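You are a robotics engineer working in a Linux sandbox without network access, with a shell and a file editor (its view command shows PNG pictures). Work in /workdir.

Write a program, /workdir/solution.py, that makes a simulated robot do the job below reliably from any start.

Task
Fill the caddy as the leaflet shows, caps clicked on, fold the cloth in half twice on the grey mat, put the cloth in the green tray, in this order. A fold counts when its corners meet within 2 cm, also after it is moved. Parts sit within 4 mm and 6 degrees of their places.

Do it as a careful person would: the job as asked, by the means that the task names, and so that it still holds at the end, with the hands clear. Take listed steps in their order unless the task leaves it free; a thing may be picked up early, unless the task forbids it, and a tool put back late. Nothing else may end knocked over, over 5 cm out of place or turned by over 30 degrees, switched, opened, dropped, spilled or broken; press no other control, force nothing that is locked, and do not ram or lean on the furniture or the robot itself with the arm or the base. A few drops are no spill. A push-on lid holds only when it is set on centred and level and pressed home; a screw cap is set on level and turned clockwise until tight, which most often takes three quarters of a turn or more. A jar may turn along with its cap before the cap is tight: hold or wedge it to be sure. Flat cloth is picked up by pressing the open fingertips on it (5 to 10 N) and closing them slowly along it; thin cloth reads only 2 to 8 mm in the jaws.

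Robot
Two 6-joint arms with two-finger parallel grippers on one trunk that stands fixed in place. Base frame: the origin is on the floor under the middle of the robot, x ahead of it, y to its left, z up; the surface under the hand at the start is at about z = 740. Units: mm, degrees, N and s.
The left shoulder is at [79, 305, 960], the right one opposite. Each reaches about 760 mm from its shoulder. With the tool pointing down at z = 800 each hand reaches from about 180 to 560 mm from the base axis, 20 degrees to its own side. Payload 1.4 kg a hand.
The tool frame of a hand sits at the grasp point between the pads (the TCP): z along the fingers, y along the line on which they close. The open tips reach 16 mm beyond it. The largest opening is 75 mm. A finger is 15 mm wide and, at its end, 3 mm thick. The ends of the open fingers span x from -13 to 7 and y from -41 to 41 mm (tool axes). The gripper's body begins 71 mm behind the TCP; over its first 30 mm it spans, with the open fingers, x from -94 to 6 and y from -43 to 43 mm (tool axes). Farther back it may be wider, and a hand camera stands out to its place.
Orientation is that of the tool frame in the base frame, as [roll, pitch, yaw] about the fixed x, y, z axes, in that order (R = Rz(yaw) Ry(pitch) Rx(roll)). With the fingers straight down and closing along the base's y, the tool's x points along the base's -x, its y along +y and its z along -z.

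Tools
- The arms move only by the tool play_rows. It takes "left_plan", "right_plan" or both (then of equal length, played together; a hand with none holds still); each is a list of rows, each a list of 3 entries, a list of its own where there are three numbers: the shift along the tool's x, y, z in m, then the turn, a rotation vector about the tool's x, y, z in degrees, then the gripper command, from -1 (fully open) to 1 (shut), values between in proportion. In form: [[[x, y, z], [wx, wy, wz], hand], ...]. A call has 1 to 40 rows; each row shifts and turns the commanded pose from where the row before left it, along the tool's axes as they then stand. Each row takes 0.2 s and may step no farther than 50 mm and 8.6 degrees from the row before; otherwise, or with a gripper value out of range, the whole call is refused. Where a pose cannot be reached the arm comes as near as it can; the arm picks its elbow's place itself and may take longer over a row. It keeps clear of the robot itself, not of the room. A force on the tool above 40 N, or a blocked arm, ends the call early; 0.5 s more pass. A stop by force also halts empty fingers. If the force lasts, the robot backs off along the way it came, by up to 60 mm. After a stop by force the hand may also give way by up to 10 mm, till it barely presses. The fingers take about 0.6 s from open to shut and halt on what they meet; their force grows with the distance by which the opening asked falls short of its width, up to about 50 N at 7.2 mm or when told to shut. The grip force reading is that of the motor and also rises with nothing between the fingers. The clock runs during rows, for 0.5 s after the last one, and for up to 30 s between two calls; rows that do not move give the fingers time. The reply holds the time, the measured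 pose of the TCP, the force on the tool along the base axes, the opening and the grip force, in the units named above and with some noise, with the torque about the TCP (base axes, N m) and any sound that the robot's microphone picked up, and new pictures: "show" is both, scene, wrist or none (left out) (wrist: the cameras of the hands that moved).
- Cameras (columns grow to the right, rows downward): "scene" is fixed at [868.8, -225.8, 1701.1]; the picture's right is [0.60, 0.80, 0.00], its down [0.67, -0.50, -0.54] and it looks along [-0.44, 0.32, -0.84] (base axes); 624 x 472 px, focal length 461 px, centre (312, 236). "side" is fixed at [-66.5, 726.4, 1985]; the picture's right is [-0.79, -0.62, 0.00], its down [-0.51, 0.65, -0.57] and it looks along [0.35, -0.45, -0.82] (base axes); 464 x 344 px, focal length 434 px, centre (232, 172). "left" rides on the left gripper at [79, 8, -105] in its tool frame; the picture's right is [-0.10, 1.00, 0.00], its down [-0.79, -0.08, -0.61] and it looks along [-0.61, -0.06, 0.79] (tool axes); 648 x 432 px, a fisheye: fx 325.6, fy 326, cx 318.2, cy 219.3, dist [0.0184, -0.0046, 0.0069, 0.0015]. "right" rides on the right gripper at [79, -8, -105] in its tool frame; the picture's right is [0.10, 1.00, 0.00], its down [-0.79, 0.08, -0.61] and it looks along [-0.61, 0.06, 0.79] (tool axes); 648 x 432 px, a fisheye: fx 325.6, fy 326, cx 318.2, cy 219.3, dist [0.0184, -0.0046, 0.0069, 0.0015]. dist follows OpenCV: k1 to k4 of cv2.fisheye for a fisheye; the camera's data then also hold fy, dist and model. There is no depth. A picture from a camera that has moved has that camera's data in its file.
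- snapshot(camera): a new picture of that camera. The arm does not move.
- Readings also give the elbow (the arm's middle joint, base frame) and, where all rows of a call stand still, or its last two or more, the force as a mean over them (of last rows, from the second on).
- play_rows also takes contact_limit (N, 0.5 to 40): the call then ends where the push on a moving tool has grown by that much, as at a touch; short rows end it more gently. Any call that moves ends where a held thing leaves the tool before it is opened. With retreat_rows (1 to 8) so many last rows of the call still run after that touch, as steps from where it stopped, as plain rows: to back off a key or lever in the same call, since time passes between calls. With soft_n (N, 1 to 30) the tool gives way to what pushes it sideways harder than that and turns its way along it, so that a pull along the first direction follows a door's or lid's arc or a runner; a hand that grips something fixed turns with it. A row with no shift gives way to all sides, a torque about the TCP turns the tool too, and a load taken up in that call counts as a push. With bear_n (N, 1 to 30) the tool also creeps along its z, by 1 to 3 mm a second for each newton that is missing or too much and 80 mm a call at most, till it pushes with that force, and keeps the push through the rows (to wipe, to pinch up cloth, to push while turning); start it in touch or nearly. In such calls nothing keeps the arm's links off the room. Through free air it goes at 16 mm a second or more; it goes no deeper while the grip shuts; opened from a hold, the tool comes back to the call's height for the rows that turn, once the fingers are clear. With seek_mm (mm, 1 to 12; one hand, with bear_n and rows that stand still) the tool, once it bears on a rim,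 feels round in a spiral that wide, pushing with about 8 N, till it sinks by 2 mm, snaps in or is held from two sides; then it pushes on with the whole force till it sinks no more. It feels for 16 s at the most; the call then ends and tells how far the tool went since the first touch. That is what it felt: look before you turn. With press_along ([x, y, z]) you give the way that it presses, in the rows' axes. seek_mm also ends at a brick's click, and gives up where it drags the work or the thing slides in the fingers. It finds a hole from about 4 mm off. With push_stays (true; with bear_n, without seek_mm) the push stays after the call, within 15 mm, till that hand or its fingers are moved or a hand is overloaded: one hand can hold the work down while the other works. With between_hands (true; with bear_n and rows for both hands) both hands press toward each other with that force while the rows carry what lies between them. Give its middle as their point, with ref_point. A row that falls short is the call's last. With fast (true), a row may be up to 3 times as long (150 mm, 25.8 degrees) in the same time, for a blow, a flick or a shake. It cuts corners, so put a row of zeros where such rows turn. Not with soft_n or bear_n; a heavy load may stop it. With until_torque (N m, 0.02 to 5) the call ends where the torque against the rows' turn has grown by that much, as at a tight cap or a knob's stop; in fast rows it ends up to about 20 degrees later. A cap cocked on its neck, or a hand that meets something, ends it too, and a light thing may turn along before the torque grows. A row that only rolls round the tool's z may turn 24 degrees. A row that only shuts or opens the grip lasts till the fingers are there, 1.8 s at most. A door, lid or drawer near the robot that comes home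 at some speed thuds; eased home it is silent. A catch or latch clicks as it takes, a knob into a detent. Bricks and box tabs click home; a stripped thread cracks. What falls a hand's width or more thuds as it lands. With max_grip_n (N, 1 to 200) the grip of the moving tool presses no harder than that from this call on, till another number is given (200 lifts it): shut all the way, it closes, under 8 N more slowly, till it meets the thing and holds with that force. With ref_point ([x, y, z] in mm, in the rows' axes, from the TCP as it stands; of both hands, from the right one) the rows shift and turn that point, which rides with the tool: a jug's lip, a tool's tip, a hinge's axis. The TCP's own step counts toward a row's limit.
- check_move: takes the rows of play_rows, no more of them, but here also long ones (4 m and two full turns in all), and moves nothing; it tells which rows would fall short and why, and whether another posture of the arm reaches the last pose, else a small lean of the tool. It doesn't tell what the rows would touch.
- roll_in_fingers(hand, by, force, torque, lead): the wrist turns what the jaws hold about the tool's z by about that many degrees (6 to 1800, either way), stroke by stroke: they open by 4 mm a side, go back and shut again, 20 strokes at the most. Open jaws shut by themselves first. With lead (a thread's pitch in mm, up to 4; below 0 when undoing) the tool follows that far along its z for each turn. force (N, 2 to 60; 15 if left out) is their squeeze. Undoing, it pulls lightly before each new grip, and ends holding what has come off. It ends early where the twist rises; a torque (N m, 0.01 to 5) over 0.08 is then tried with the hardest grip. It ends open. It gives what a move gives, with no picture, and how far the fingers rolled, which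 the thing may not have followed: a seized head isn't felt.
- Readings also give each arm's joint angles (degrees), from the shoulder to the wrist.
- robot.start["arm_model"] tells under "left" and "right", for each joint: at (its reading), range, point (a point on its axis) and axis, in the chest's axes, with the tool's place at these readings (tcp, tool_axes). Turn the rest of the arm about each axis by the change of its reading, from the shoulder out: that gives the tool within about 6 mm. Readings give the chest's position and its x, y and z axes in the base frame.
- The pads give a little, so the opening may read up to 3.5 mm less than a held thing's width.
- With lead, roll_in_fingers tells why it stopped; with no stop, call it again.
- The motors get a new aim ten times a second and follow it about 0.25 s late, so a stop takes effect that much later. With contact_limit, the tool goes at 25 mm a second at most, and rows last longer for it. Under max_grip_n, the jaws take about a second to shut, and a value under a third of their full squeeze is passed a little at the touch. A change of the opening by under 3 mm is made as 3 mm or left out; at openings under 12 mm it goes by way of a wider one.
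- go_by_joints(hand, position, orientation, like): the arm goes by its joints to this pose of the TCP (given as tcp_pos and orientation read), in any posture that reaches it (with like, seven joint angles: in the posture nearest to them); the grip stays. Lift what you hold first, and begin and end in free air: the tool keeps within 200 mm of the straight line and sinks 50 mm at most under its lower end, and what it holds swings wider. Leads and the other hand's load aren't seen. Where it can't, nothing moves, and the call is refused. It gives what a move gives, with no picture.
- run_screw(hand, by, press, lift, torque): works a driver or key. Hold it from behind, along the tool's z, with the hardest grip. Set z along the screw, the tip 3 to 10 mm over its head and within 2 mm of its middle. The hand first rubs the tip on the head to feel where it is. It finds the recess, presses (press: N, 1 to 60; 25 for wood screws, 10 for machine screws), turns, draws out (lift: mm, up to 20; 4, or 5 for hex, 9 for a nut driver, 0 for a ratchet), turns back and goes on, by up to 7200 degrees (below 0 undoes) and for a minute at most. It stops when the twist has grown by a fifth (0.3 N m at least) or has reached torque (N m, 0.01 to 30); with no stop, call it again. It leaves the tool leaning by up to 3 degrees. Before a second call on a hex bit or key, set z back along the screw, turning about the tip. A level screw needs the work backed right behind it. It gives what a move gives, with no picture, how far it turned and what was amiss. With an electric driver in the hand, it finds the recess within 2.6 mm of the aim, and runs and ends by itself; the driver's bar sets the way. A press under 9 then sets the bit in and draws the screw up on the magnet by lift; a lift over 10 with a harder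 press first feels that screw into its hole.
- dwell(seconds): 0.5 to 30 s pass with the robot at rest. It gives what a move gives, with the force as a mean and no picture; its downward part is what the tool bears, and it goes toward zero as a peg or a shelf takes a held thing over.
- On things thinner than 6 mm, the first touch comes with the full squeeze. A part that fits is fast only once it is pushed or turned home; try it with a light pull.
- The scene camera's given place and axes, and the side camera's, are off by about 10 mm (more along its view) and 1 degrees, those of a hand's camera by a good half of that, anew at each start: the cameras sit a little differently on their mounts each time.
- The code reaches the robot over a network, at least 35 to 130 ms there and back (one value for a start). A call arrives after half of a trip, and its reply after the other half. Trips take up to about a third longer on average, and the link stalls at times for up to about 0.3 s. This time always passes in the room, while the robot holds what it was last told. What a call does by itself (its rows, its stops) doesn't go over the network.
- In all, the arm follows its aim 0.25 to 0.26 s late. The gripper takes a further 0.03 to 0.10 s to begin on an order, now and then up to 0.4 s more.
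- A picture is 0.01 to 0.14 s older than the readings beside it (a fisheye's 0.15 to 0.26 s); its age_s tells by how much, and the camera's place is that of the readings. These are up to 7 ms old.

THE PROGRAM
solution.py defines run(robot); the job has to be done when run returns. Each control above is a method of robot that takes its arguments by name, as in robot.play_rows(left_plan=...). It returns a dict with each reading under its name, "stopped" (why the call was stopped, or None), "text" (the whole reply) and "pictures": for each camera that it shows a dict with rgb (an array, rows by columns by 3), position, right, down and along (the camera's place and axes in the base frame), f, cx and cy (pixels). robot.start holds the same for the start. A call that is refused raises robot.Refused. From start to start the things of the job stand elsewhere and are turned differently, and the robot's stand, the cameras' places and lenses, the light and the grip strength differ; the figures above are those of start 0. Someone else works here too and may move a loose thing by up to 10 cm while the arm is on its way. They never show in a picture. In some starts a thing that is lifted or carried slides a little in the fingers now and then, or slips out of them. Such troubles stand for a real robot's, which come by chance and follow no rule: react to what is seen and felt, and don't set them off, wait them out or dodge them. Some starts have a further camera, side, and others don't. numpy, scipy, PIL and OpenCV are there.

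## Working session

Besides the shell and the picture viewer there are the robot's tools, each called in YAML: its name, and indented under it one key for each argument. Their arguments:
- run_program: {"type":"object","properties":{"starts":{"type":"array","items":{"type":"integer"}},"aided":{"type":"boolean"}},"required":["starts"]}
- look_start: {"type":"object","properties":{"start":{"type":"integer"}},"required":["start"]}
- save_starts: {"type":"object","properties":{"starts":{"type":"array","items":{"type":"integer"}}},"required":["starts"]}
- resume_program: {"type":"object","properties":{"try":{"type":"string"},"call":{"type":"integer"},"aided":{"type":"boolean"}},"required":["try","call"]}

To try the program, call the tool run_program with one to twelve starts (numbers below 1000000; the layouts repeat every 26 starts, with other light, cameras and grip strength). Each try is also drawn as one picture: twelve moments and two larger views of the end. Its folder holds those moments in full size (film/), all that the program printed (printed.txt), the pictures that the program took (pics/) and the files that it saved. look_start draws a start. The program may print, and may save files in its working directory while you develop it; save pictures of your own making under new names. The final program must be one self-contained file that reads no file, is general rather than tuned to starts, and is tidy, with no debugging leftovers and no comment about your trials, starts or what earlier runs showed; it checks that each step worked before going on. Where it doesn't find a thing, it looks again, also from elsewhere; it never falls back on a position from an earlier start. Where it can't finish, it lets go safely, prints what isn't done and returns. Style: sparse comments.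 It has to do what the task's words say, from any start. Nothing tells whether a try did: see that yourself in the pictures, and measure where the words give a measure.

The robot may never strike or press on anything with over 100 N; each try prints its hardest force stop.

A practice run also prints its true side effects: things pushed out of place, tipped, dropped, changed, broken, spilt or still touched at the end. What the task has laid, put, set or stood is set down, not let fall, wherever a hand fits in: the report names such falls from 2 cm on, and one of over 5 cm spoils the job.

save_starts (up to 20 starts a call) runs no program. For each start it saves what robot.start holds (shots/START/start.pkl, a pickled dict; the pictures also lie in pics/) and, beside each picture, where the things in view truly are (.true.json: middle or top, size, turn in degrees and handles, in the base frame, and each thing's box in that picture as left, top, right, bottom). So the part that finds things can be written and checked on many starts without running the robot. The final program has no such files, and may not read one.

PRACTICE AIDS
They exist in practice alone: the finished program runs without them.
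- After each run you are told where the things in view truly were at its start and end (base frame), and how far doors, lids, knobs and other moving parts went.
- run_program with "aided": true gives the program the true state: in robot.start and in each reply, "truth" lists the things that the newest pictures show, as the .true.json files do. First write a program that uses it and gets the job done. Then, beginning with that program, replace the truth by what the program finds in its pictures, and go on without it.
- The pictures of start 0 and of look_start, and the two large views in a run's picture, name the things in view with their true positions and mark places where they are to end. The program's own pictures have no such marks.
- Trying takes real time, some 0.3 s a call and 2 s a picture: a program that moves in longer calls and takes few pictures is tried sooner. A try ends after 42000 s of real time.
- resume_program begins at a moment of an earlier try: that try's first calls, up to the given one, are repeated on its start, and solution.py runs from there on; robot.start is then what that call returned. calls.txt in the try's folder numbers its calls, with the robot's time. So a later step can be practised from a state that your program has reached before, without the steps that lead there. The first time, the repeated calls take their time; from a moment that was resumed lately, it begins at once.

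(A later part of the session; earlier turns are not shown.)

```bash
cd /workdir && sed -n 205,460p src/m_cloth.py
```

```text
        self.tell('opened')  # dev
        ahead, left, _ = edge.R.T
        self.even_up(self.right, corners[self.right], (ahead, -left), 3, 6.5, 1, np.outer(left, left))
        top, _ = self.even_up(self.peeler, corners[self.left], (ahead, left), 11, K('close1', 8), 1)
        self.excess = np.clip(top + 11, 0, 8)

    def fold_again(self):
        """One hand peels the left end over: first toward the crease, which flips the end, then out to the right corners."""
        arm, corner, target = self.peeler, self.ends[self.left], self.ends[self.right]
        across = unit(target - corner)
        ahead = np.cross(UP, across)
        self.park(self.other(arm))
        for depth in K('deep', (35.5, 38, 44, 50)):
            corner, way, held = self.pick(arm, corner, (ahead, -across), depth, 2, [1])
            down = arm.tool()
            self.tell('scooped')  # dev
            if held and (arm.opening > TWO_PLIES or depth > 46):
                persist(self.carry, {arm: [down.shifted(22 * UP + 2 * way + 3 * across), self.holding(arm, level(arm.grasp + 17 * way + K('slack', 12) * across, MAT + 62), way)]}, 12)
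                view = self.look(arm)
                self.tell('raised', None, view)  # dev
                if K('stop', 0): raise Stuck('stop')  # dev
                if arm.opening > (TWO_PLIES if depth < 46 else HELD) and not self.left_behind(view, corner + 25 * way, way):
                    break
                persist(self.carry, {arm: [down.shifted(22 * UP + 9 * way)]}, 8, free=False)
            persist(self.carry, {arm: [down.shifted(2 * UP + 6 * way)]}, 8, free=False)
            persist(self.carry, {arm: [down.shifted(4 * UP + way * (6 - depth / 2))]}, 5, depth)
            self.rise(arm)
            self.excess = min(self.excess + 4, 8)
        else:
            raise Stuck('the two left corners could not be picked up')
        inset = self.insets[arm] = level(arm.grasp - corner, 0)
        out = unit(ahead + across)
        hinge = (inset @ ahead + K('hx', -2)) * ahead - (inset @ across - K('hy', 0)) * across
        hinge -= out * (self.excess + np.interp(slant(self.holding(arm, target + hinge + 10 * UP, out)), [5, 15, 45], K('hu', [6, 12, 26])))
        log('   inset %.0f %.0f excess %.0f' % (inset @ ahead, inset @ across, self.excess))  # dev
        peel = lambda vias: [self.holding(arm, target + hinge + on * across - back * ahead + up * UP, rot(2, -yaw) @ across) for on, back, up, yaw in vias]
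        self.carry({arm: peel(PEEL[:4])}, 12)
        view = self.look(arm)
        seen = cloth_corner([view], target, ahead, across, MAT + 3, 25)
        self.tell('target', seen, view); log('   shifted', None if seen is None else (seen - target)[:2].round(), 'truly', (self.corners()[[2, 1]] - target)[:, :2].round().ravel())  # dev
        if seen is not None:
            # An upper layer may jut out, but the bottom one can only have been drawn inward.
            target = target + sum(min(edge @ (seen - target), 1) * edge for edge in (ahead, across))
        self.carry({arm: peel(PEEL[4:])}, 12)
        self.unroll({arm: (target + hinge, out)}, 2)
        tips = self.even_up(self.right, target, (ahead, across), K('in2', .5) + self.excess / 2, K('close', 5.5), 3)
        self.stack = target + np.clip(np.mean(tips), -4, 0) * out, (ahead, across)

    def even_up(self, arm, corner, edges, inset, leeway, below, ways=np.eye(3), widest=np.inf):
        """Slides the top layer till its tip lies so far inside the corner of the layers below, and near enough to the outermost tip.

        Returns how far beyond that corner the top layer and the outermost one then reach."""
        out, tips = unit(sum(edges)), (-inset, 0)
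        self.park(self.other(arm))
        with suppress(Stuck):
            for tries_left in range(K('slides', 1) + below, -1, -1):
                view = self.watch(arm, corner - 15 * out)
                outmost, top = cloth_corner([view], corner, *edges, corner[2] + 3), top_corner(view, corner, out, 14 + 6 * below)
                self.tell('above', None, view); C = self.corners(); lo, hi = (2, 3) if norm(C[0] - C[1]) < 150 else (3, 0) if norm(C[3] - corner) < 100 else (2, 1)  # dev
                uv = lambda p: None if p is None else (np.array([out, np.cross(UP, out)]) @ (p - C[lo])).round()  # dev
                log('    c%d%d' % (lo, hi), uv(corner), 'outmost', uv(outmost), 'top', uv(top), uv(C[hi])); top = level(C[hi], corner[2]) if K('truth', 0) else top  # dev
                outmost = corner if outmost is None else level(outmost, corner[2])
                if below == 1 and max(edges @ (outmost - corner)) > 3.5:
                    top = outmost
                if top is None:
                    break
                tips = ([top, outmost] - corner) @ out
                spare = max(tips[1] - 6, 0) * (norm(outmost - top) > 8)
                shift = ways @ (corner + np.clip(tips[0], -inset - spare, -inset) * out - top)
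                if norm(outmost - top) > widest:
                    shift = outmost - top
                if norm(shift) < leeway or not tries_left:
                    break
                self.pat(arm, top - 28 * out + 4 * UP, out, K('fs', 1.), shift * min(1, 18 / norm(shift)))
        return tips

    def left_behind(self, view, corner, inward):
        """Tells whether a picture still shows cloth where a corner lay."""
        spots = corner + np.concatenate([depth * rot(2, np.arange(-30, 31, 10)) @ unit(inward) for depth in (12, 15, 18)])
        log('   blue %.2f' % blueness(view, spots), view.sees(spots).sum())  # dev
        return blueness(view, spots) > .5

    def tray_place(self):
        return flat(*self.tray.pose.p[:2], TABLE, (bearing(self.tray.pose.R[:, 0]) + 45) % 90 - 45)

    def tray_grip(self, place, goal):
        """The poses in which the right hand holds the tray's near wall before and after it has slid, and turned as far as may be."""
        arm, options, shift = self.right, [], goal.p - place.p
        for facing in (1, -1):
            with suppress(Stuck):
                tool = self.posture(arm, (place * WALL).p, place.R[:, 0], facing, also=[40 * UP, 1.1 * shift, shift + 40 * UP], width=26, skip=[self.tray])
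                for part in (1, .5, 0):
                    end = Pose(goal.p, rot(2, part * bearing(goal.R[:, 0] @ place.R)) @ place.R) * place.inv() * tool
                    options += [(slant(tool) - 60 * part - 5 * facing, tool, end)] * bool(arm.slack(arm.joints(end)) > 2)
        if not options:
            raise Stuck('the tray is out of reach')
        return min(options, key=lambda option: option[0])[1:]

    def shift_tray(self, goal):
        arm = self.right
        for attempt in range(5):
            self.park(self.left)
            place = self.tray_place()
            if norm(goal.p - place.p) < 22 + 2 * attempt and abs(bearing(goal.R[:, 0] @ place.R)) < 11 + 3 * attempt:
                return
            tool, end = self.tray_grip(place, goal)
            self.grip(arm, 26)
            self.travel(arm, arm.joints(tool * Pose(-35 * UP)))
            self.settle(arm, (tool * Pose(TIP - 30 * UP)).p, TIP, 2)
            with suppress(Halted):
                self.glide(arm, tool, 10)
                self.grip(arm, 0, 6, max_grip_n=12)
                self.glide(arm, end, 8, False)
            self.tray.pose = (end * tool.inv() * self.tray.pose).shifted(level(self.tip(arm) - (end * Pose(TIP)).p, 0))
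            self.grip(arm, 26)
            self.withdraw(arm, -40 * arm.tool().R[:, 2])
            self.find(self.tray)
            log('   tray tilt %.0f' % slant(tool), (self.tray_place().p - goal.p)[:2].round(), '%.0f -> %.0f (%.0f)' % tuple(bearing(p.R[:, 0]) for p in (place, self.tray_place(), goal)))  # dev
        raise Stuck('the tray could not be slid along')

    def dock(self, corner):
        """A place for the tray beside the mat, within reach and with its diagonal toward the pack."""
        y = self.on_mat(0, -322)[1]
        easy, utmost = SHOULDER['right'][0] + np.sqrt(np.square([490, 512]) - (y - SHOULDER['right'][1]) ** 2)
        x = np.clip(self.tray.pose.p[0], min(corner[0] + 70, easy), np.clip(corner[0] + 70, easy, utmost))
        return flat(x, y, TABLE, np.clip(.4 * (bearing([x, y] - corner[:2]) + 45), -14, 0))

    def trailing(self, spot, way, vias):
        """Poses, so far back and up from a spot, in which the right hand holds the corners along the slope of the pack behind them."""
        return [self.holding(self.right, spot - back * way + up * UP, np.cross(UP, way), pitch=K('pitch', 27) + up * K('slope', .25)) for back, up in vias]

    def all_lifted(self, corner, edges):
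        """The left camera looks under the lifted corners for one that has stayed."""
        out, stayed = unit(sum(edges)), False
        with suppress(Stuck):
            view = self.watch(self.left, corner, 130 * edges[0] - 310 * edges[1] + 250 * UP)
            self.tell('lifted', None, view)  # dev
            stayed = self.left_behind(view, corner - 3 * out, rot(2, -12) @ -out)
        self.park(self.left)
        return not stayed

    def nip(self, corner, edges):
        """The right hand takes the very tips of the corners between its fingers, which twists them but leaves no crease."""
        arm, out = self.right, unit(sum(edges))
        arm.facing = -1
        grip = lambda spot, width: self.posture(arm, spot, np.cross(UP, out), -1, [0], K('pitch', 27), width, [40 * UP], (0, -8, 8, -16, 16))
        for depth, force in zip(K('d', (6, 9, 12, 16)), K('fn', (3.5, 6, 8, 8))):
            self.hover(arm, grip(corner - depth * out, 70), 70)
            view = self.look(arm)
            outmost = cloth_corner([view], corner, *edges, MAT + 5)
            self.tell('stack', [corner] + [outmost] * (outmost is not None), view)  # dev
            outmost = corner if outmost is None else outmost
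            spot = corner - depth * out
            width = np.clip(26 + 2.83 * max(edges @ (outmost - spot)), 50, 72)
            self.grip(arm, width)
            if self.straddle(arm, grip(spot, width), force) and (TWO_PLIES < arm.opening < K('bunched', 3.35) or depth > 8):
                self.tell('gripped')  # dev
                down, lift = arm.tool(), self.trailing(level(self.tip(arm)), out, K('lift', [(0, 20), (6, 45), (20, 70)]))
                with suppress(Slipped):
                    self.carry({arm: lift}, 8)
                    if arm.opening > HELD and self.all_lifted(corner, edges):
                        return
                    self.carry({arm: lift[::-1] + [down.shifted(2 * UP)]}, 8, free=False)
            self.carry({arm: [arm.tool()] * 4}, 5, 45)
            self.rise(arm)
        raise Stuck('the corners of the pack could not be picked up')

    def tow(self):
        """Draws the pack low over the rim into the tray, so that the upper layers ride along, and lets go."""
        arm, start, tray = self.right, level(self.tip(self.right), TABLE + 4), self.tray_place()
        way = tray.R @ heading(-45)
        skew = bearing(tray.p + 112 * way - start) - bearing(way)
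        spot = level(tray.p + K('corner', 110) * rot(2, np.clip(skew / 4, -3, 3)) @ way, TABLE + 4)
        last, high = rot(2, -skew / 3) @ way, K('high', 75)
        first = spot - 105 * last - start
        log('   drape skew %.0f' % skew, 'tilt %.0f' % slant(self.trailing(spot, way, [(0, 7)])[0]))  # dev
        self.carry({arm: self.trailing(start, unit(first), [(-25, high), (20 - norm(first), high)])
                    + self.trailing(spot, last, [(85, high - 15), (30, 35)]) + self.trailing(spot, way, [(0, 7), (0, K('drop', -2))])}, 12, free=False)
        self.turned = rot(2, bearing(way) + skew / 4 + 45)  # dev
        self.tell('down')  # dev
        self.grip(arm, 28)
        spot = level(self.tip(arm), TABLE + 4)
        self.carry({arm: self.trailing(spot, way, [(0, 22), (0, 57)])}, 6)
        self.tell('freed')  # dev
        return spot, way

    def tips(self, corner, edges):
        """How high the corners stand, and how far the top one lies from the outermost; from two pictures."""
        out = unit(sum(edges))
        views = [self.watch(self.right, corner, offset) for offset in (170 * (UP - out), 200 * UP)]
        aslant, above = [cloth_corner([view], corner + 20 * out, *edges, corner[2], 70) for view in views]
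        self.tell('aslant', None, views[0])  # dev
        if above is None:
            raise Stuck('the corners were not seen')
        aslant, top = corner + 60 * out if aslant is None else aslant, top_corner(views[1], corner, out, 32)
        slopes = [(tip - view.pose.p) @ out / (view.pose.p - corner)[2] for tip, view in zip((aslant, above), views)]
        return (above - aslant) @ out / (slopes[1] - slopes[0]), 0 * UP if top is None else level(top - above, 0)

    def flatten(self, corner, out):
        """Smooths the corners if they stand up or have parted, and evens them up."""
        edges = rot(2, np.array([45, -45])) @ out
        height, lag = self.tips(corner, edges)
        log('    height %.0f lag %.0f %.0f' % (height, norm(lag), lag @ out), (self.corners()[[2, 1, 0, 3], 2] - corner[2]).round())  # dev
        if height > K('stand', 18):
            self.pat(self.right, corner - K('patat', 2) * out + 3 * UP, out, K('patf', 2.5))
            self.tell('patted')  # dev
            height, lag = self.tips(corner, edges)
            log('    height %.0f lag %.0f %.0f' % (height, norm(lag), lag @ out), (self.corners()[[2, 1, 0, 3], 2] - corner[2]).round())  # dev
        if norm(lag) > 12:
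            self.even_up(self.right, corner, edges, K('in3', 2), K('close3', 7), 3, widest=18.5)

    def stow(self):
        """The right hand draws the tray within reach, tows the pack into it and slides it back."""
        corner, edges = self.stack
        self.find(self.tray)
        home = self.tray_place()
        self.shift_tray(self.dock(corner))
        self.nip(corner, edges)
        corner, out = self.tow()
        with suppress(Stuck):
            self.flatten(corner, out)
        self.shift_tray(home)
        view = self.find(self.tray)
        inside, outside = (blueness(view, self.tray_place().carry(spots)) for spots in (circle(0, 0, 8, 45), PAST_RIM))
        log('   in tray %.2f %.2f' % (inside, outside))  # dev
        if inside < .8 or outside > .15:
            raise Stuck('the cloth does not lie in the tray')
```

```bash
cd /workdir && cat src/n_run.py | grep -v "# dev" | tail -60; sed -n '/def pat/,/^    def [a-z]*(/p' src/l_pinch.py | head -50; d=$(dirname $(find . -maxdepth 3 -path "*221_start434*" -name printed.txt)); echo $d; for r in 213 214 215 216 217 218 219; do grep -H "height .* lag" $(dirname $d)/${r}_*/printed.txt 2>/dev/null | sed 's/.*\/\([0-9]*_start[0-9]*\)\/printed.txt:/\1/' ; done | awk '{$2=""; print}' | cut -c1-80 | head -70
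```

```text
class Job(Folder):
    def survey(self):
        self.calibrate()
        self.furnish()

    def clear_off(self):
        for arm in self.arms:
            with suppress(Stuck):
                self.park(arm)
        self.park(self.left)

    def give_up(self):
        """Sets down whatever the hands hold, and takes them away."""
        self.rescue()
        arms = [arm for arm in self.arms if not arm.held and HELD < arm.opening < 9]
        with suppress(Stuck):
            if arms:
                self.carry({arm: [arm.tool().shifted((MAT + 35 - self.tip(arm)[2]) * UP)] for arm in arms})
        for arm in arms:
            with suppress(Stuck):
                self.grip(arm, 40)
                self.rise(arm)
        with suppress(Stuck):
            self.clear_off()


def run(robot):
    job = Job(robot)
    steps = {'finding the things': job.survey, 'filling the caddy': job.fill, 'the first fold': job.fold_once,
             'the second fold': job.fold_again, 'putting the cloth into the tray': job.stow}
    for k, step in enumerate(steps.values()):
        try:
            step()
            job.clear_off()
        except Stuck as trouble:
            job.give_up()
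            print(f'Stopped, as {trouble}. Not done: ' + ', '.join(list(steps)[k:]))
            return
    print('Done')
    def pat(self, arm, spot, out, force=3.5, shift=0 * UP):
        """Presses the shut fingers on the cloth, and slides its top layer along."""
        tool = self.posture(arm, spot, np.cross(UP, out), -1, [0], 8, 0, [40 * UP, shift], (0, -8, 8, -16, 16))
        self.hover(arm, tool, 0)
        self.touch(arm, tool, -force * UP)
        for goal in np.linspace(self.tip(arm), self.tip(arm) + shift, int(norm(shift) / 20) + 2)[1:]:
            self.drag(arm, goal)
        self.relax(arm)
        self.rise(arm)

    def scoop(self, arm, tool, way, layers):
./runs/221_start434
```

```bash
cd /workdir && cat t203.py; cat pm.sh; grep -n "SKEWS\|^HOLDS" -A3 src/i_plan.py | head -60
```

```text
from solution import *
from mont import mont
E={421:((531,163,-99),[570,223,564,181,558,138,551,94,515,194,500,107],81,[698,-483,753,698,-485,752,701,-487,746,699,-482,754],(625,-400,-85,616,-409,-87)),
422:((542,317,68),[489,267,506,308,522,349,540,388,552,283,584,367],68,[579,-426,755,577,-424,747,576,-424,745,582,-425,756],(505,-336,-95,505,-336,-95)),
423:((600,240,-34),[562,302,598,278,635,253,671,228,565,240,639,188],-35,[614,-449,756,617,-451,751,615,-450,745,616,-447,757],(533,-362,-83,541,-359,-93)),
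424:((509,365,-87),[536,432,538,390,540,344,542,302,487,392,492,305],-88,[669,-370,762,667,-369,758,669,-362,752,669,-364,762],(582,-289,-89,582,-289,-89)),
425:((582,322,65),[527,274,546,315,565,355,584,395,589,288,627,370],66,[714,-416,759,714,-422,757,717,-422,747,715,-409,756],(659,-333,-99,645,-331,-98)),
426:((579,254,-179),[645,224,602,223,557,224,514,224,606,275,517,274],1,[759,-398,750,757,-398,747,757,-396,745,758,-395,751],(676,-319,-76,666,-334,-78)),
427:((503,301,-90),[532,366,534,323,533,280,532,235,482,329,483,241],90,[734,-415,751,732,-415,749,731,-414,746,737,-412,752],(663,-322,-97,659,-321,-96)),
428:((547,333,-6),[485,371,529,367,572,362,615,356,518,316,606,305],-6,[723,-329,756,724,-334,747,725,-328,745,726,-328,757],(695,-223,-107,672,-228,-108)),
429:((539,350,-90),[569,416,570,373,568,328,568,283,518,379,518,289],-90,[665,-348,755,663,-350,747,661,-348,745,662,-340,754],(588,-255,-91,585,-260,-93)),
430:((522,297,-86),[548,365,550,321,553,277,556,234,500,324,506,236],94,[768,-478,753,768,-480,752,771,-476,745,768,-474,754],(715,-398,-92,691,-394,-92))}
S=np.array([HOLES[c] for c in ('black','blue','red','green')]+[POCKET,RING]);ims=[]
for s,(c,p,e,k,t) in E.items():
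    d=norm(flat(c[0],c[1],0,c[2]).carry(S)[:,:2]-np.reshape(p,(6,2)));C=np.reshape(k,(4,3)).astype(float)
    print(s,'parts off',d.round(1),'eraser deg',(e-c[2]+90)%180-90,'corners %.1f'%max(norm(a-b) for a in C for b in C),'in tray %.0f'%np.abs(flat(t[3],t[4],0,t[5]).inv().carry(C)[:,:2]).max(),'tray %.0f mm %d deg'%(np.hypot(t[3]-t[0],t[4]-t[1]),t[5]-t[2]))
    ims.append(cv2.resize(cv2.imread('runs/220_start%d/film.png'%s)[600:],(800,250)))
mont(ims,2,'tmp/a.png',1,list(map(str,E)))
#!/bin/bash
# pm.sh cols RUN_startS:n,n,n ... : montage of a final run's own pictures
python3 - "$@" <<'PY'
import glob,cv2,sys,numpy as np
from mont import mont
F=[f for a in sys.argv[2:] for n in a.split(':')[1].split(',') for f in glob.glob('runs/%s/pics/%s_*.png'%(a.split(':')[0],n))]
mont([np.uint8(255*(cv2.resize(cv2.imread(f)[0:432,60:580],(390,324))/255.)**.8) for f in F],int(sys.argv[1]),'tmp/a.png',1,[f.split('start')[1][:3]+' '+f.split('/')[-1][:-4] for f in F])
PY
38:HOLDS = {MARKER: holds_on(MARKER, [(0, 0, 46, 18, 1), (0, 0, 60, 18, 0), (0, 0, 96, 17.3, 2), (0, 0, 105, 14, 4)]),
39-         CAP: holds_on(CAP, [(0, 0, 11, 20, 2), (0, 0, 20, 20, 0), (0, 0, 29, 20, .5)], [(0, 0, 20, 39.5, 1)]),
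40-         BOTTLE: holds_on(BOTTLE, [(0, 0, 48, 36.5, 0), (0, 0, 66, 36.5, 0), (0, 0, 95, 22, 9)], swings=range(180, 360, 6)),
41-         ERASER: holds_on(ERASER, [(x, 0, 22, 44.5, abs(x) / 20) for x in (-45, -30, -15, 0, 15, 30, 45)]),
--
45:SKEWS = {CAP: [(yaw, 0) for yaw in (-15, 15, -28, 28)], MARKER: [(-12, 0), (12, 0)], BOTTLE: [], CADDY: [(0, -10), (0, 10), (0, -18), (0, 18)],
46-         ERASER: [(yaw, lean) for yaw in (0, -15, 15) for lean in (0, -10, 10, -18, 18)][1:]}
47-
48-
--
129:            found += [self.options(arm, thing, poses, holds, spare, skew=skew) for arm in self.arms for skew in SKEWS[thing.shape]]
130-        return [options for options in found if np.isfinite(options.cost).any()]
131-
132-    def leaves(self, arm, thing, seat, holds):
```

```bash
cd /workdir && for r in 212 213 214 215 216 217 218 219; do for f in runs/${r}_*/printed.txt; do l=$(grep "height .* lag" $f | sed 's/ *height /h/; s/ lag / l/; s/\. */ /g; s/\[ */[/; s/ \]/]/' | tr '\n' '|'); [ -n "$l" ] && echo "$(echo $f | sed 's/runs\///; s/_start/_/; s/\/.*//') $l"; done; done | tail -50; tail -15 runs/219_start*/printed.txt | tail -18 | cut -c1-200
```

```text
tail: option used in invalid context -- 1
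```

```bash
cd /workdir && ls runs | tail -60 | tr '\n' ' '; grep -l "lag" runs/2[01]*/* 2>/dev/null | tail -5; grep -n "def log" -A6 src/*.py | head -20
```

```text
216_start163 216_start164 216_start165 216_start166 216_start167 216_start178 216_start179 216_start180 217_start401 217_start402 217_start403 217_start404 217_start405 217_start406 217_start407 217_start408 217_start409 217_start410 218_start183 218_start185 218_start190 218_start193 218_start194 218_start196 218_start200 218_start201 218_start204 218_start205 218_start402 218_start409 219_start411 219_start412 219_start413 219_start414 219_start415 219_start416 219_start417 219_start418 219_start419 219_start420 220_start421 220_start422 220_start423 220_start424 220_start425 220_start426 220_start427 220_start428 220_start429 220_start430 221_start431 221_start432 221_start433 221_start434 221_start435 221_start436 221_start437 221_start438 221_start439 221_start440 runs/219_start418/film.png
runs/219_start418/solution.py
runs/219_start419/film.png
runs/219_start419/solution.py
runs/219_start420/solution.py
```

```bash
cd /workdir && ls runs/218_start183; for r in 209 210 211 212 213 214 215 216 218; do for f in runs/${r}_*/log*.txt; do l=$(grep "height .* lag" $f 2>/dev/null| sed 's/.*height /h/; s/ lag / l/; s/\. */ /g; s/\[ */[/; s/ \]/]/' | tr '\n' '|'); [ -n "$l" ] && echo "$(echo $f | sed 's/runs\///; s/_start/_/; s/\/.*//') $l"; done; done | tail -56
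```

```text
c_085_pre.jpg
c_092_base.jpg
c_094_put.jpg
c_103_seated.jpg
c_108_check.jpg
c_113_pre.jpg
c_122_base.jpg
c_124_put.jpg
c_128_put.jpg
c_138_seated.jpg
c_143_check.jpg
c_148_pre.jpg
c_156_base.jpg
c_158_put.jpg
c_163_put.jpg
c_170_seated.jpg
c_175_check.jpg
c_180_pre.jpg
c_186_base.jpg
c_188_put.jpg
c_192_put.jpg
c_199_seated.jpg
c_204_check.jpg
c_206_end.jpg
c_208_end.jpg
c_211_pre.jpg
c_225_end.jpg
c_228_pre.jpg
c_234_base.jpg
c_236_put.jpg
c_241_put.jpg
c_243_put.jpg
c_246_seated.jpg
c_258_end.jpg
c_261_pre.jpg
c_269_base.jpg
c_271_put.jpg
c_273_put.jpg
c_277_seated.jpg
c_289_end.jpg
c_293_pre.jpg
c_299_base.jpg
c_301_put.jpg
c_305_put.jpg
c_308_seated.jpg
c_319_end.jpg
c_321_end.jpg
c_324_pre.jpg
c_333_base.jpg
c_335_put.jpg
c_338_put.jpg
c_341_seated.jpg
c_354_pre.jpg
c_372_pre.jpg
c_378_base.jpg
c_380_put.jpg
c_384_put.jpg
c_389_put.jpg
c_395_put.jpg
c_399_put.jpg
c_409_seated.jpg
c_414_check.jpg
c_419_pre.jpg
c_426_base.jpg
c_428_put.jpg
c_432_put.jpg
c_439_seated.jpg
c_444_check.jpg
c_446_check.jpg
calls.txt
ck_108_black-marker_249.0.pkl
ck_143_blue-marker_306.5.pkl
ck_175_red-marker_364.6.pkl
ck_204_green-marker_419.6.pkl
ck_254_black-cap_510.4.pkl
ck_285_blue-cap_568.0.pkl
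ck_316_red-cap_627.6.pkl
ck_349_green-cap_688.8.pkl
ck_414_eraser_788.9.pkl
ck_444_bottle_846.5.pkl
ck_446_eraser_848.9.pkl
ck_448_fill_853.6.pkl
ck_78_survey_162.1.pkl
film
film.png
log.pkl
out.txt
pics
printed.txt
s_078_survey.png
s_448_fill.png
solution.py
states.pkl
text.txt
```

```bash
cd /workdir && for r in 209 210 211 212 213 214 215 216 218; do for f in runs/${r}_*/out.txt; do l=$(grep "height .* lag" $f 2>/dev/null| sed 's/.*height /h/; s/ lag / l/; s/\. */ /g; s/\[ */[/; s/ \]/]/' | tr '\n' '|'); [ -n "$l" ] && echo "$(echo $f | sed 's/runs\///; s/_start/_/; s/\/.*//') $l"; done; done | tail -56; tail -14 runs/218_start183/out.txt | cut -c1-170
```

```text
211_151 h20 l9 -8 [11 11 25 25]|h12 l7 -6 [7 7 11 13]|
211_152 h18 l16 -15 [9 13 14 26]|h12 l6 -6 [5 7 9 24]|
211_153 h14 l8 -8 [10 9 3 17]|
211_154 h15 l12 -12 [1 10 11 28]|
211_155 h22 l8 -7 [4 11 15 24]|h9 l11 -10 [1 5 6 18]|
211_156 h10 l5 -5 [1 3 13 13]|
211_157 h20 l10 -10 [1 -3 20 19]|h8 l9 -8 [1 -3 3 10]|
211_158 h5 l24 -24 [1 3 4 22]|
211_159 h15 l9 -8 [6 11 15 14]|
211_160 h8 l4 -4 [1 3 4 8]|
212_1004 h10 l5 -5 [1 3 8 10]|
212_1010 h18 l9 -8 [9 12 15 18]|
212_1011 h17 l12 -10 [1 10 18 11]|
212_1012 h11 l30 -28 [3 12 6 7]|
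212_1015 h11 l23 -17 [9 6 19 7]|
212_1019 h9 l6 -6 [1 5 10 11]|
212_1030 h15 l3 -3 [7 7 8 15]|
212_1036 h24 l38 -38 [1 9 22 13]|h18 l20 -17 [1 6 19 9]|
212_1037 h1 l8 -8 [2 4 5 5]|
212_1038 h10 l14 -14 [1 11 6 7]|
212_1041 h16 l25 -24 [3 1 24 8]|
212_1045 h19 l33 -30 [9 15 17 19]|h11 l9 -7 [7 8 9 14]|
214_1004 h18 l3 -3 [10 10 17 18]|h8 l6 -6 [4 5 6 6]|
214_1010 h20 l6 -6 [1 5 3 19]|h5 l8 -8 [1 3 1 8]|
214_1011 h18 l9 -8 [10 18 20 16]|
214_1012 h5 l12 -12 [1 5 5 9]|
214_1015 h13 l7 -6 [14 12 30 16]|
214_1019 h13 l6 -5 [2 12 13 15]|
214_1030 h24 l13 -12 [13 21 26 21]|h14 l13 -13 [10 13 14 13]|
214_1036 h16 l17 -15 [1 4 5 10]|
214_1037 h11 l3 -3 [1 11 6 5]|
214_1038 h13 l28 -23 [10 11 22 16]|
214_1045 h11 l10 -10 [1 11 14 14]|
214_1067 h16 l10 -9 [8 9 15 17]|
215_1000 h20 l5 -5 [11 18 21 22]|h12 l3 -3 [5 7 9 12]|
215_1001 h10 l3 -3 [1 8 9 11]|
215_1002 h7 l4 -4 [1 3 3 9]|
215_1003 h21 l4 -4 [5 14 22 22]|h9 l4 -4 [5 8 8 10]|
215_1005 h14 l7 -7 [8 11 14 15]|
215_1006 h12 l7 -7 [1 11 14 14]|
215_1008 h19 l7 -7 [7 17 19 20]|h11 l7 -6 [6 10 11 12]|
215_1009 h21 l7 -7 [10 11 17 23]|h6 l6 -5 [1 2 5 7]|
215_1013 h16 l5 -5 [11 15 14 16]|
215_1015 h25 l10 -9 [9 10 26 31]|h18 l7 -6 [5 1 13 21]|
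215_1041 h20 l4 -4 [4 7 9 22]|h13 l3 -3 [1 1 2 15]|
215_1067 h7 l28 -23 [1 3 10 3]|
216_161 h22 l8 -7 [12 12 23 23]|h8 l4 -4 [7 5 8 8]|
216_162 h10 l3 -3 [1 3 4 10]|
216_163 h16 l9 -8 [7 11 16 16]|
216_164 h9 l3 -3 [1 6 8 10]|
216_165 h13 l4 -4 [1 3 9 11]|
216_166 h22 l11 -9 [3 11 11 28]|h6 l8 -7 [1 3 3 5]|
216_167 h17 l5 -5 [11 16 17 18]|
216_178 h20 l10 -10 [2 11 11 12]|h5 l8 -7 [1 1 1 5]|
216_179 h19 l10 -10 [8 17 21 19]|h13 l5 -5 [5 11 11 13]|
216_180 h7 l15 -13 [1 3 3 13]|
   dip [-0.4 -1.  13.7] 6.0
   dip [ 0.5 -2.7 13.3] 6.5
   lowered [ 2.6 -1.6 10.5]
   lowered [ 2.3 -1.9 -1.5]
   opened to 43.3
bottle 1 442
    refit caddy 0.82 moved [ 0.   0.5 -1.5] err [-0.1  0.9 -0.3] tilt 0
    seated? [-0.   1.5  1.9] tilt 2.0 bottle 0.73 moved [-0.2  1.4  1.9] err [-1.3  0.6 -0.7] tilt 0
checkpoint 444 bottle
eraser 0 444
    refit caddy 0.85 moved [ 0.6 -0.1 -0.1] err [ 0.5  0.8 -0.4] tilt 0
    seated? [-1.9 -0.2  6.7] tilt 5.0 eraser 0.98 moved [-0.9  1.2  3.7] err [-0.2  2.   4.9] tilt 0
checkpoint 446 eraser
checkpoint 448 fill
```

```bash
cd /workdir && ls runs/221_start434/pics | awk -F_ '$1>=715' | tr '\n' ' '; echo; ls runs/221_start438/pics | awk -F_ '$1>=580' | tr '\n' ' '; cat t199.py; sed -n '/^def top_corner/,/^def /p' src/*.py | head -60
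```

```text
719_left.json 719_left.png 726_right.json 726_right.png 729_right.json 729_right.png 741_right.json 741_right.png 744_right.json 744_right.png 748_right.json 748_right.png 763_right.json 763_right.png 777_right.json 777_right.png 793_right.json 793_right.png 807_right.json 807_right.png 817_right.json 817_right.png 829_right.json 829_right.png 831_right.json 831_right.png 
583_left.json 583_left.png 590_right.json 590_right.png 594_right.json 594_right.png 608_right.json 608_right.png 611_right.json 611_right.png 614_right.json 614_right.png 630_right.json 630_right.png 641_right.json 641_right.png 643_right.json 643_right.png import sys,glob,json,cv2,numpy as np
from mont import mont
ims=[];N=[]
for a in sys.argv[2:]:
    d,c,ns=a.split(':'); c=np.array(c.split(','),float)
    for n in ns.split(','):
        f=glob.glob('runs/%s/pics/%s_*.png'%(d,n))[0]; J=json.load(open(f[:-3]+'json')); im=cv2.imread(f)
        g=np.linspace(60,-60,360); P=np.dstack([c[0]+g[:,None]+0*g,c[1]+g+0*g[:,None],np.full((360,360),747.)])-J['position']
        Q=P@np.array([J['right'],J['down'],J['along']]).T
        r=np.hypot(Q[...,0],Q[...,1]);t=np.arctan2(r,Q[...,2]);k=J['dist'];t=t*(1+k[0]*t**2+k[1]*t**4+k[2]*t**6+k[3]*t**8)
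        w=cv2.remap(im,np.float32(J['cx']+J['f']*t*Q[...,0]/r),np.float32(J['cy']+J['fy']*t*Q[...,1]/r),cv2.INTER_CUBIC)
        ims.append(np.uint8(np.clip(w*(190/np.percentile(w,95)),0,255)));N.append(d[-3:]+' '+n)
mont(ims,int(sys.argv[1]),'tmp/a.png',1,N)
def top_corner(view, rough, out, radius):
    """The tip of the pack's top layer near a corner that points a way, by the shade along its edges; None if it is not seen."""
    grid = Map(-80, 25, -80, 25, .5)
    spots = rough + grid.spots(8) @ rot(2, 45 - bearing(out))
    colour, seen = sample(view.colour, view.pixels(spots)), view.sees(spots)
    shade, blue = np.log(colour.sum(-1) + .05), cv2.GaussianBlur(np.float32(tint(colour, 'cloth')), (0, 0), 1.5)
    grain = np.abs(cv2.GaussianBlur(shade, (0, 0), 2) - cv2.GaussianBlur(shade, (0, 0), 4))[(blue > .9) & seen]
    shade /= np.clip(np.median(np.r_[grain, 0]) / .0065, 1, 1.8)
    offsets = Map(-36, 36.1, -36, 36.1, .5).xy
    smear = lambda image, weight: cv2.filter2D(np.float32(image), -1, np.float32(share(weight)))

    def edge(across, along):
        band = lambda image, at: smear(image, np.exp(-((across - at) / .8) ** 2 - (along / 4) ** 2)[50:-50, 50:-50])
        step = band(shade, -1.2) - band(shade, 1.2) - .3 * (band(shade, -4) - band(shade, 4))
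        on_cloth = band(blue, 2.5) ** 2
        sure = (np.clip((step - .012) / .04, 0, 1) * on_cloth + .45 * (1 - on_cloth)) * band(blue, -2) ** 2 * (band(seen, 0) > .99)
        return smear(sure, np.exp(-(across / .6) ** 2 + along / 25) * (along < 0))

    one, other = (np.max([edge(*np.moveaxis(axes @ rot(2, angle)[:2, :2], -1, 0)) for angle in range(-21, 22, 3)], 0) for axes in (offsets, offsets[..., ::-1]))
    score = (2 * np.sqrt(np.abs(one * other)) - .001 * grid.xy.sum(-1)) * (norm(grid.xy + radius / 4) < radius)
    return level(spots.reshape(-1, 3)[score.argmax()], rough[2]) if score.max() > .6 else None


def blueness(view, spots):
```

```bash
cd /workdir && python3 - <<'E'
import json
for d,n in (('221_start434',729),('221_start438',594)):
    J=json.load(open('runs/%s/pics/%d_right.json'%(d,n)));import numpy as np
    p=np.array(J['position']);a=np.array(J['along']);print((p+a*(747-p[2])/a[2]).round(),p)
E
ls runs/221_start434; grep -n "" runs/221_start434/calls.txt | sed -n '726,818p' | cut -c1-90 | awk 'NR%4==0' | head -5
```

```text
[ 619. -505.  747.] [ 636.8 -408.3  954.9]
[ 618. -462.  747.] [ 623.4 -509.6  947.1]
calls.txt
film
film.png
pics
printed.txt
solution.py
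729:729 1475.3 s play_rows
733:733 1480.2 s play_rows
737:737 1492.4 s play_rows
741:741 1501.6 s play_rows
745:745 1506.2 s play_rows
```

```bash
cd /workdir && python3 t199.py 5 221_start434:620,-505:729,744,748,763,777,793,807,817 221_start438:618,-462:594,611,614,630
```

```text
(no output)
```

View /workdir/tmp/a.png

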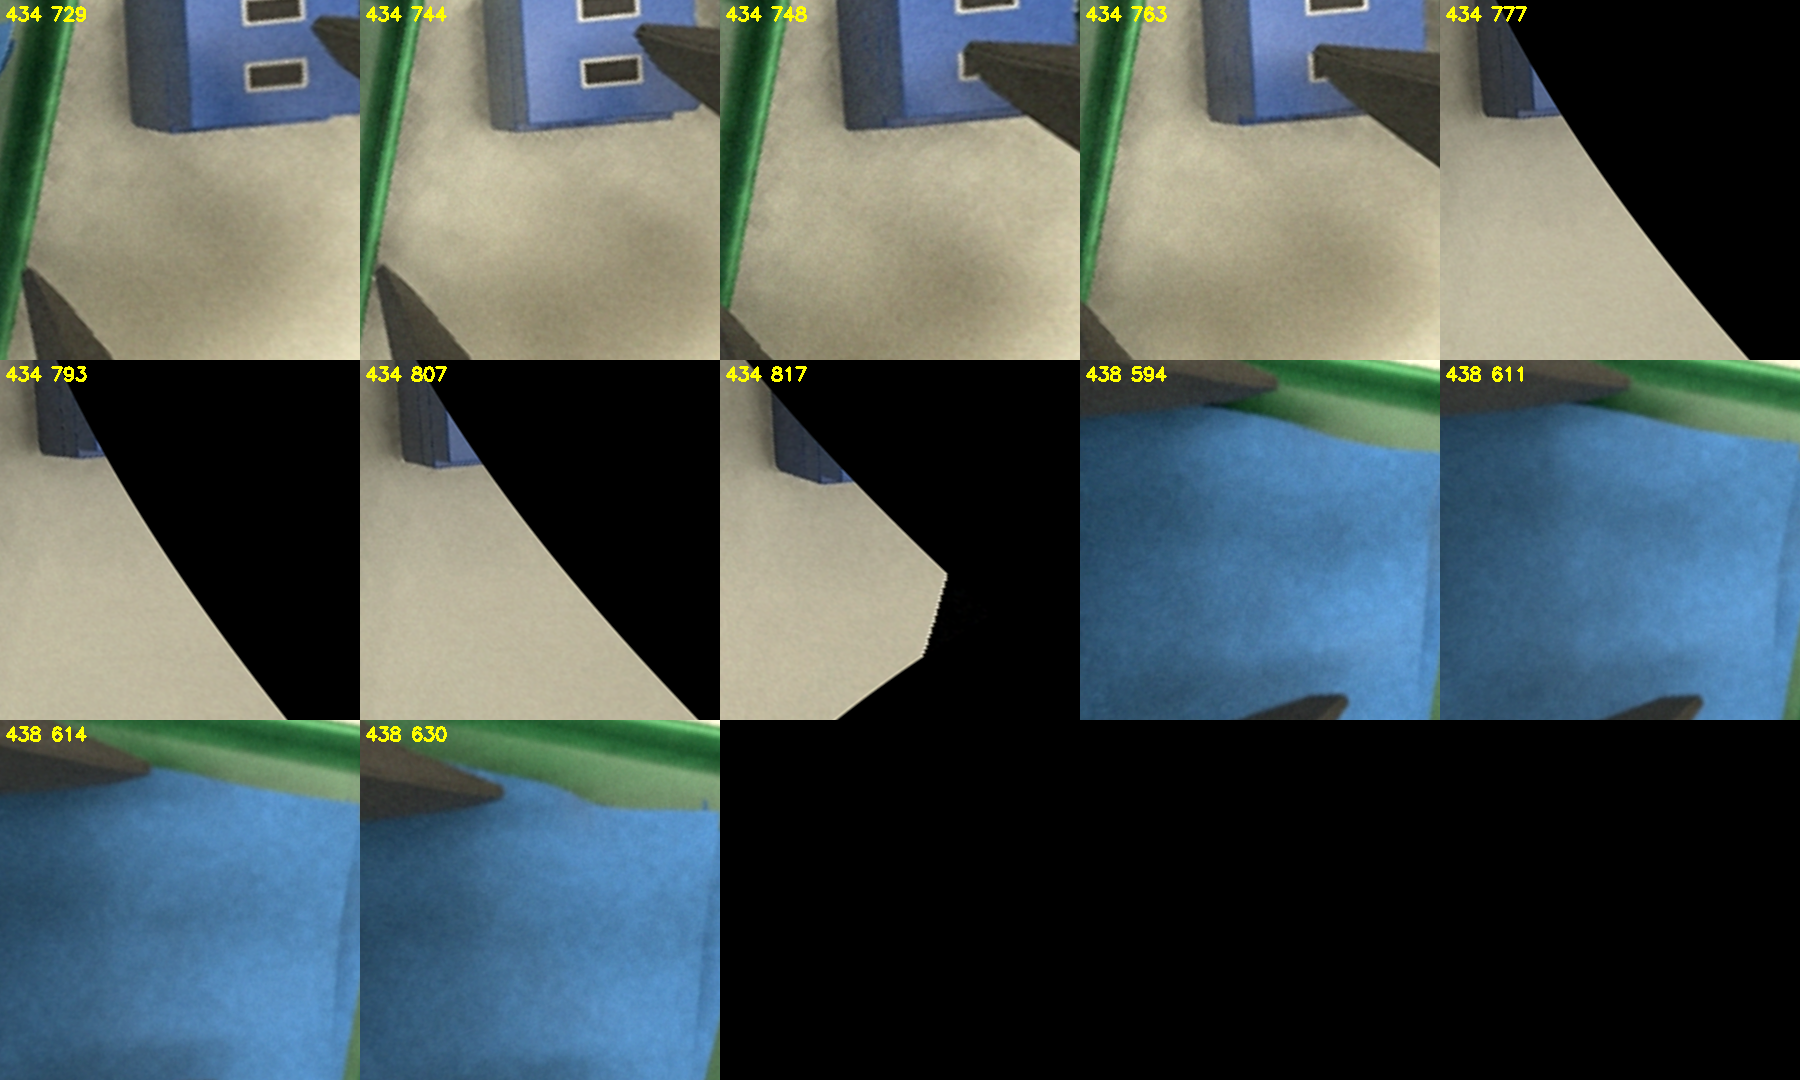

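```bash
cd /workdir && python3 t199.py 4 221_start434:640,-412:729,744,748,763,777,793,807,817 221_start438:628,-515:594,611,614,630
```

```text
(no output)
```

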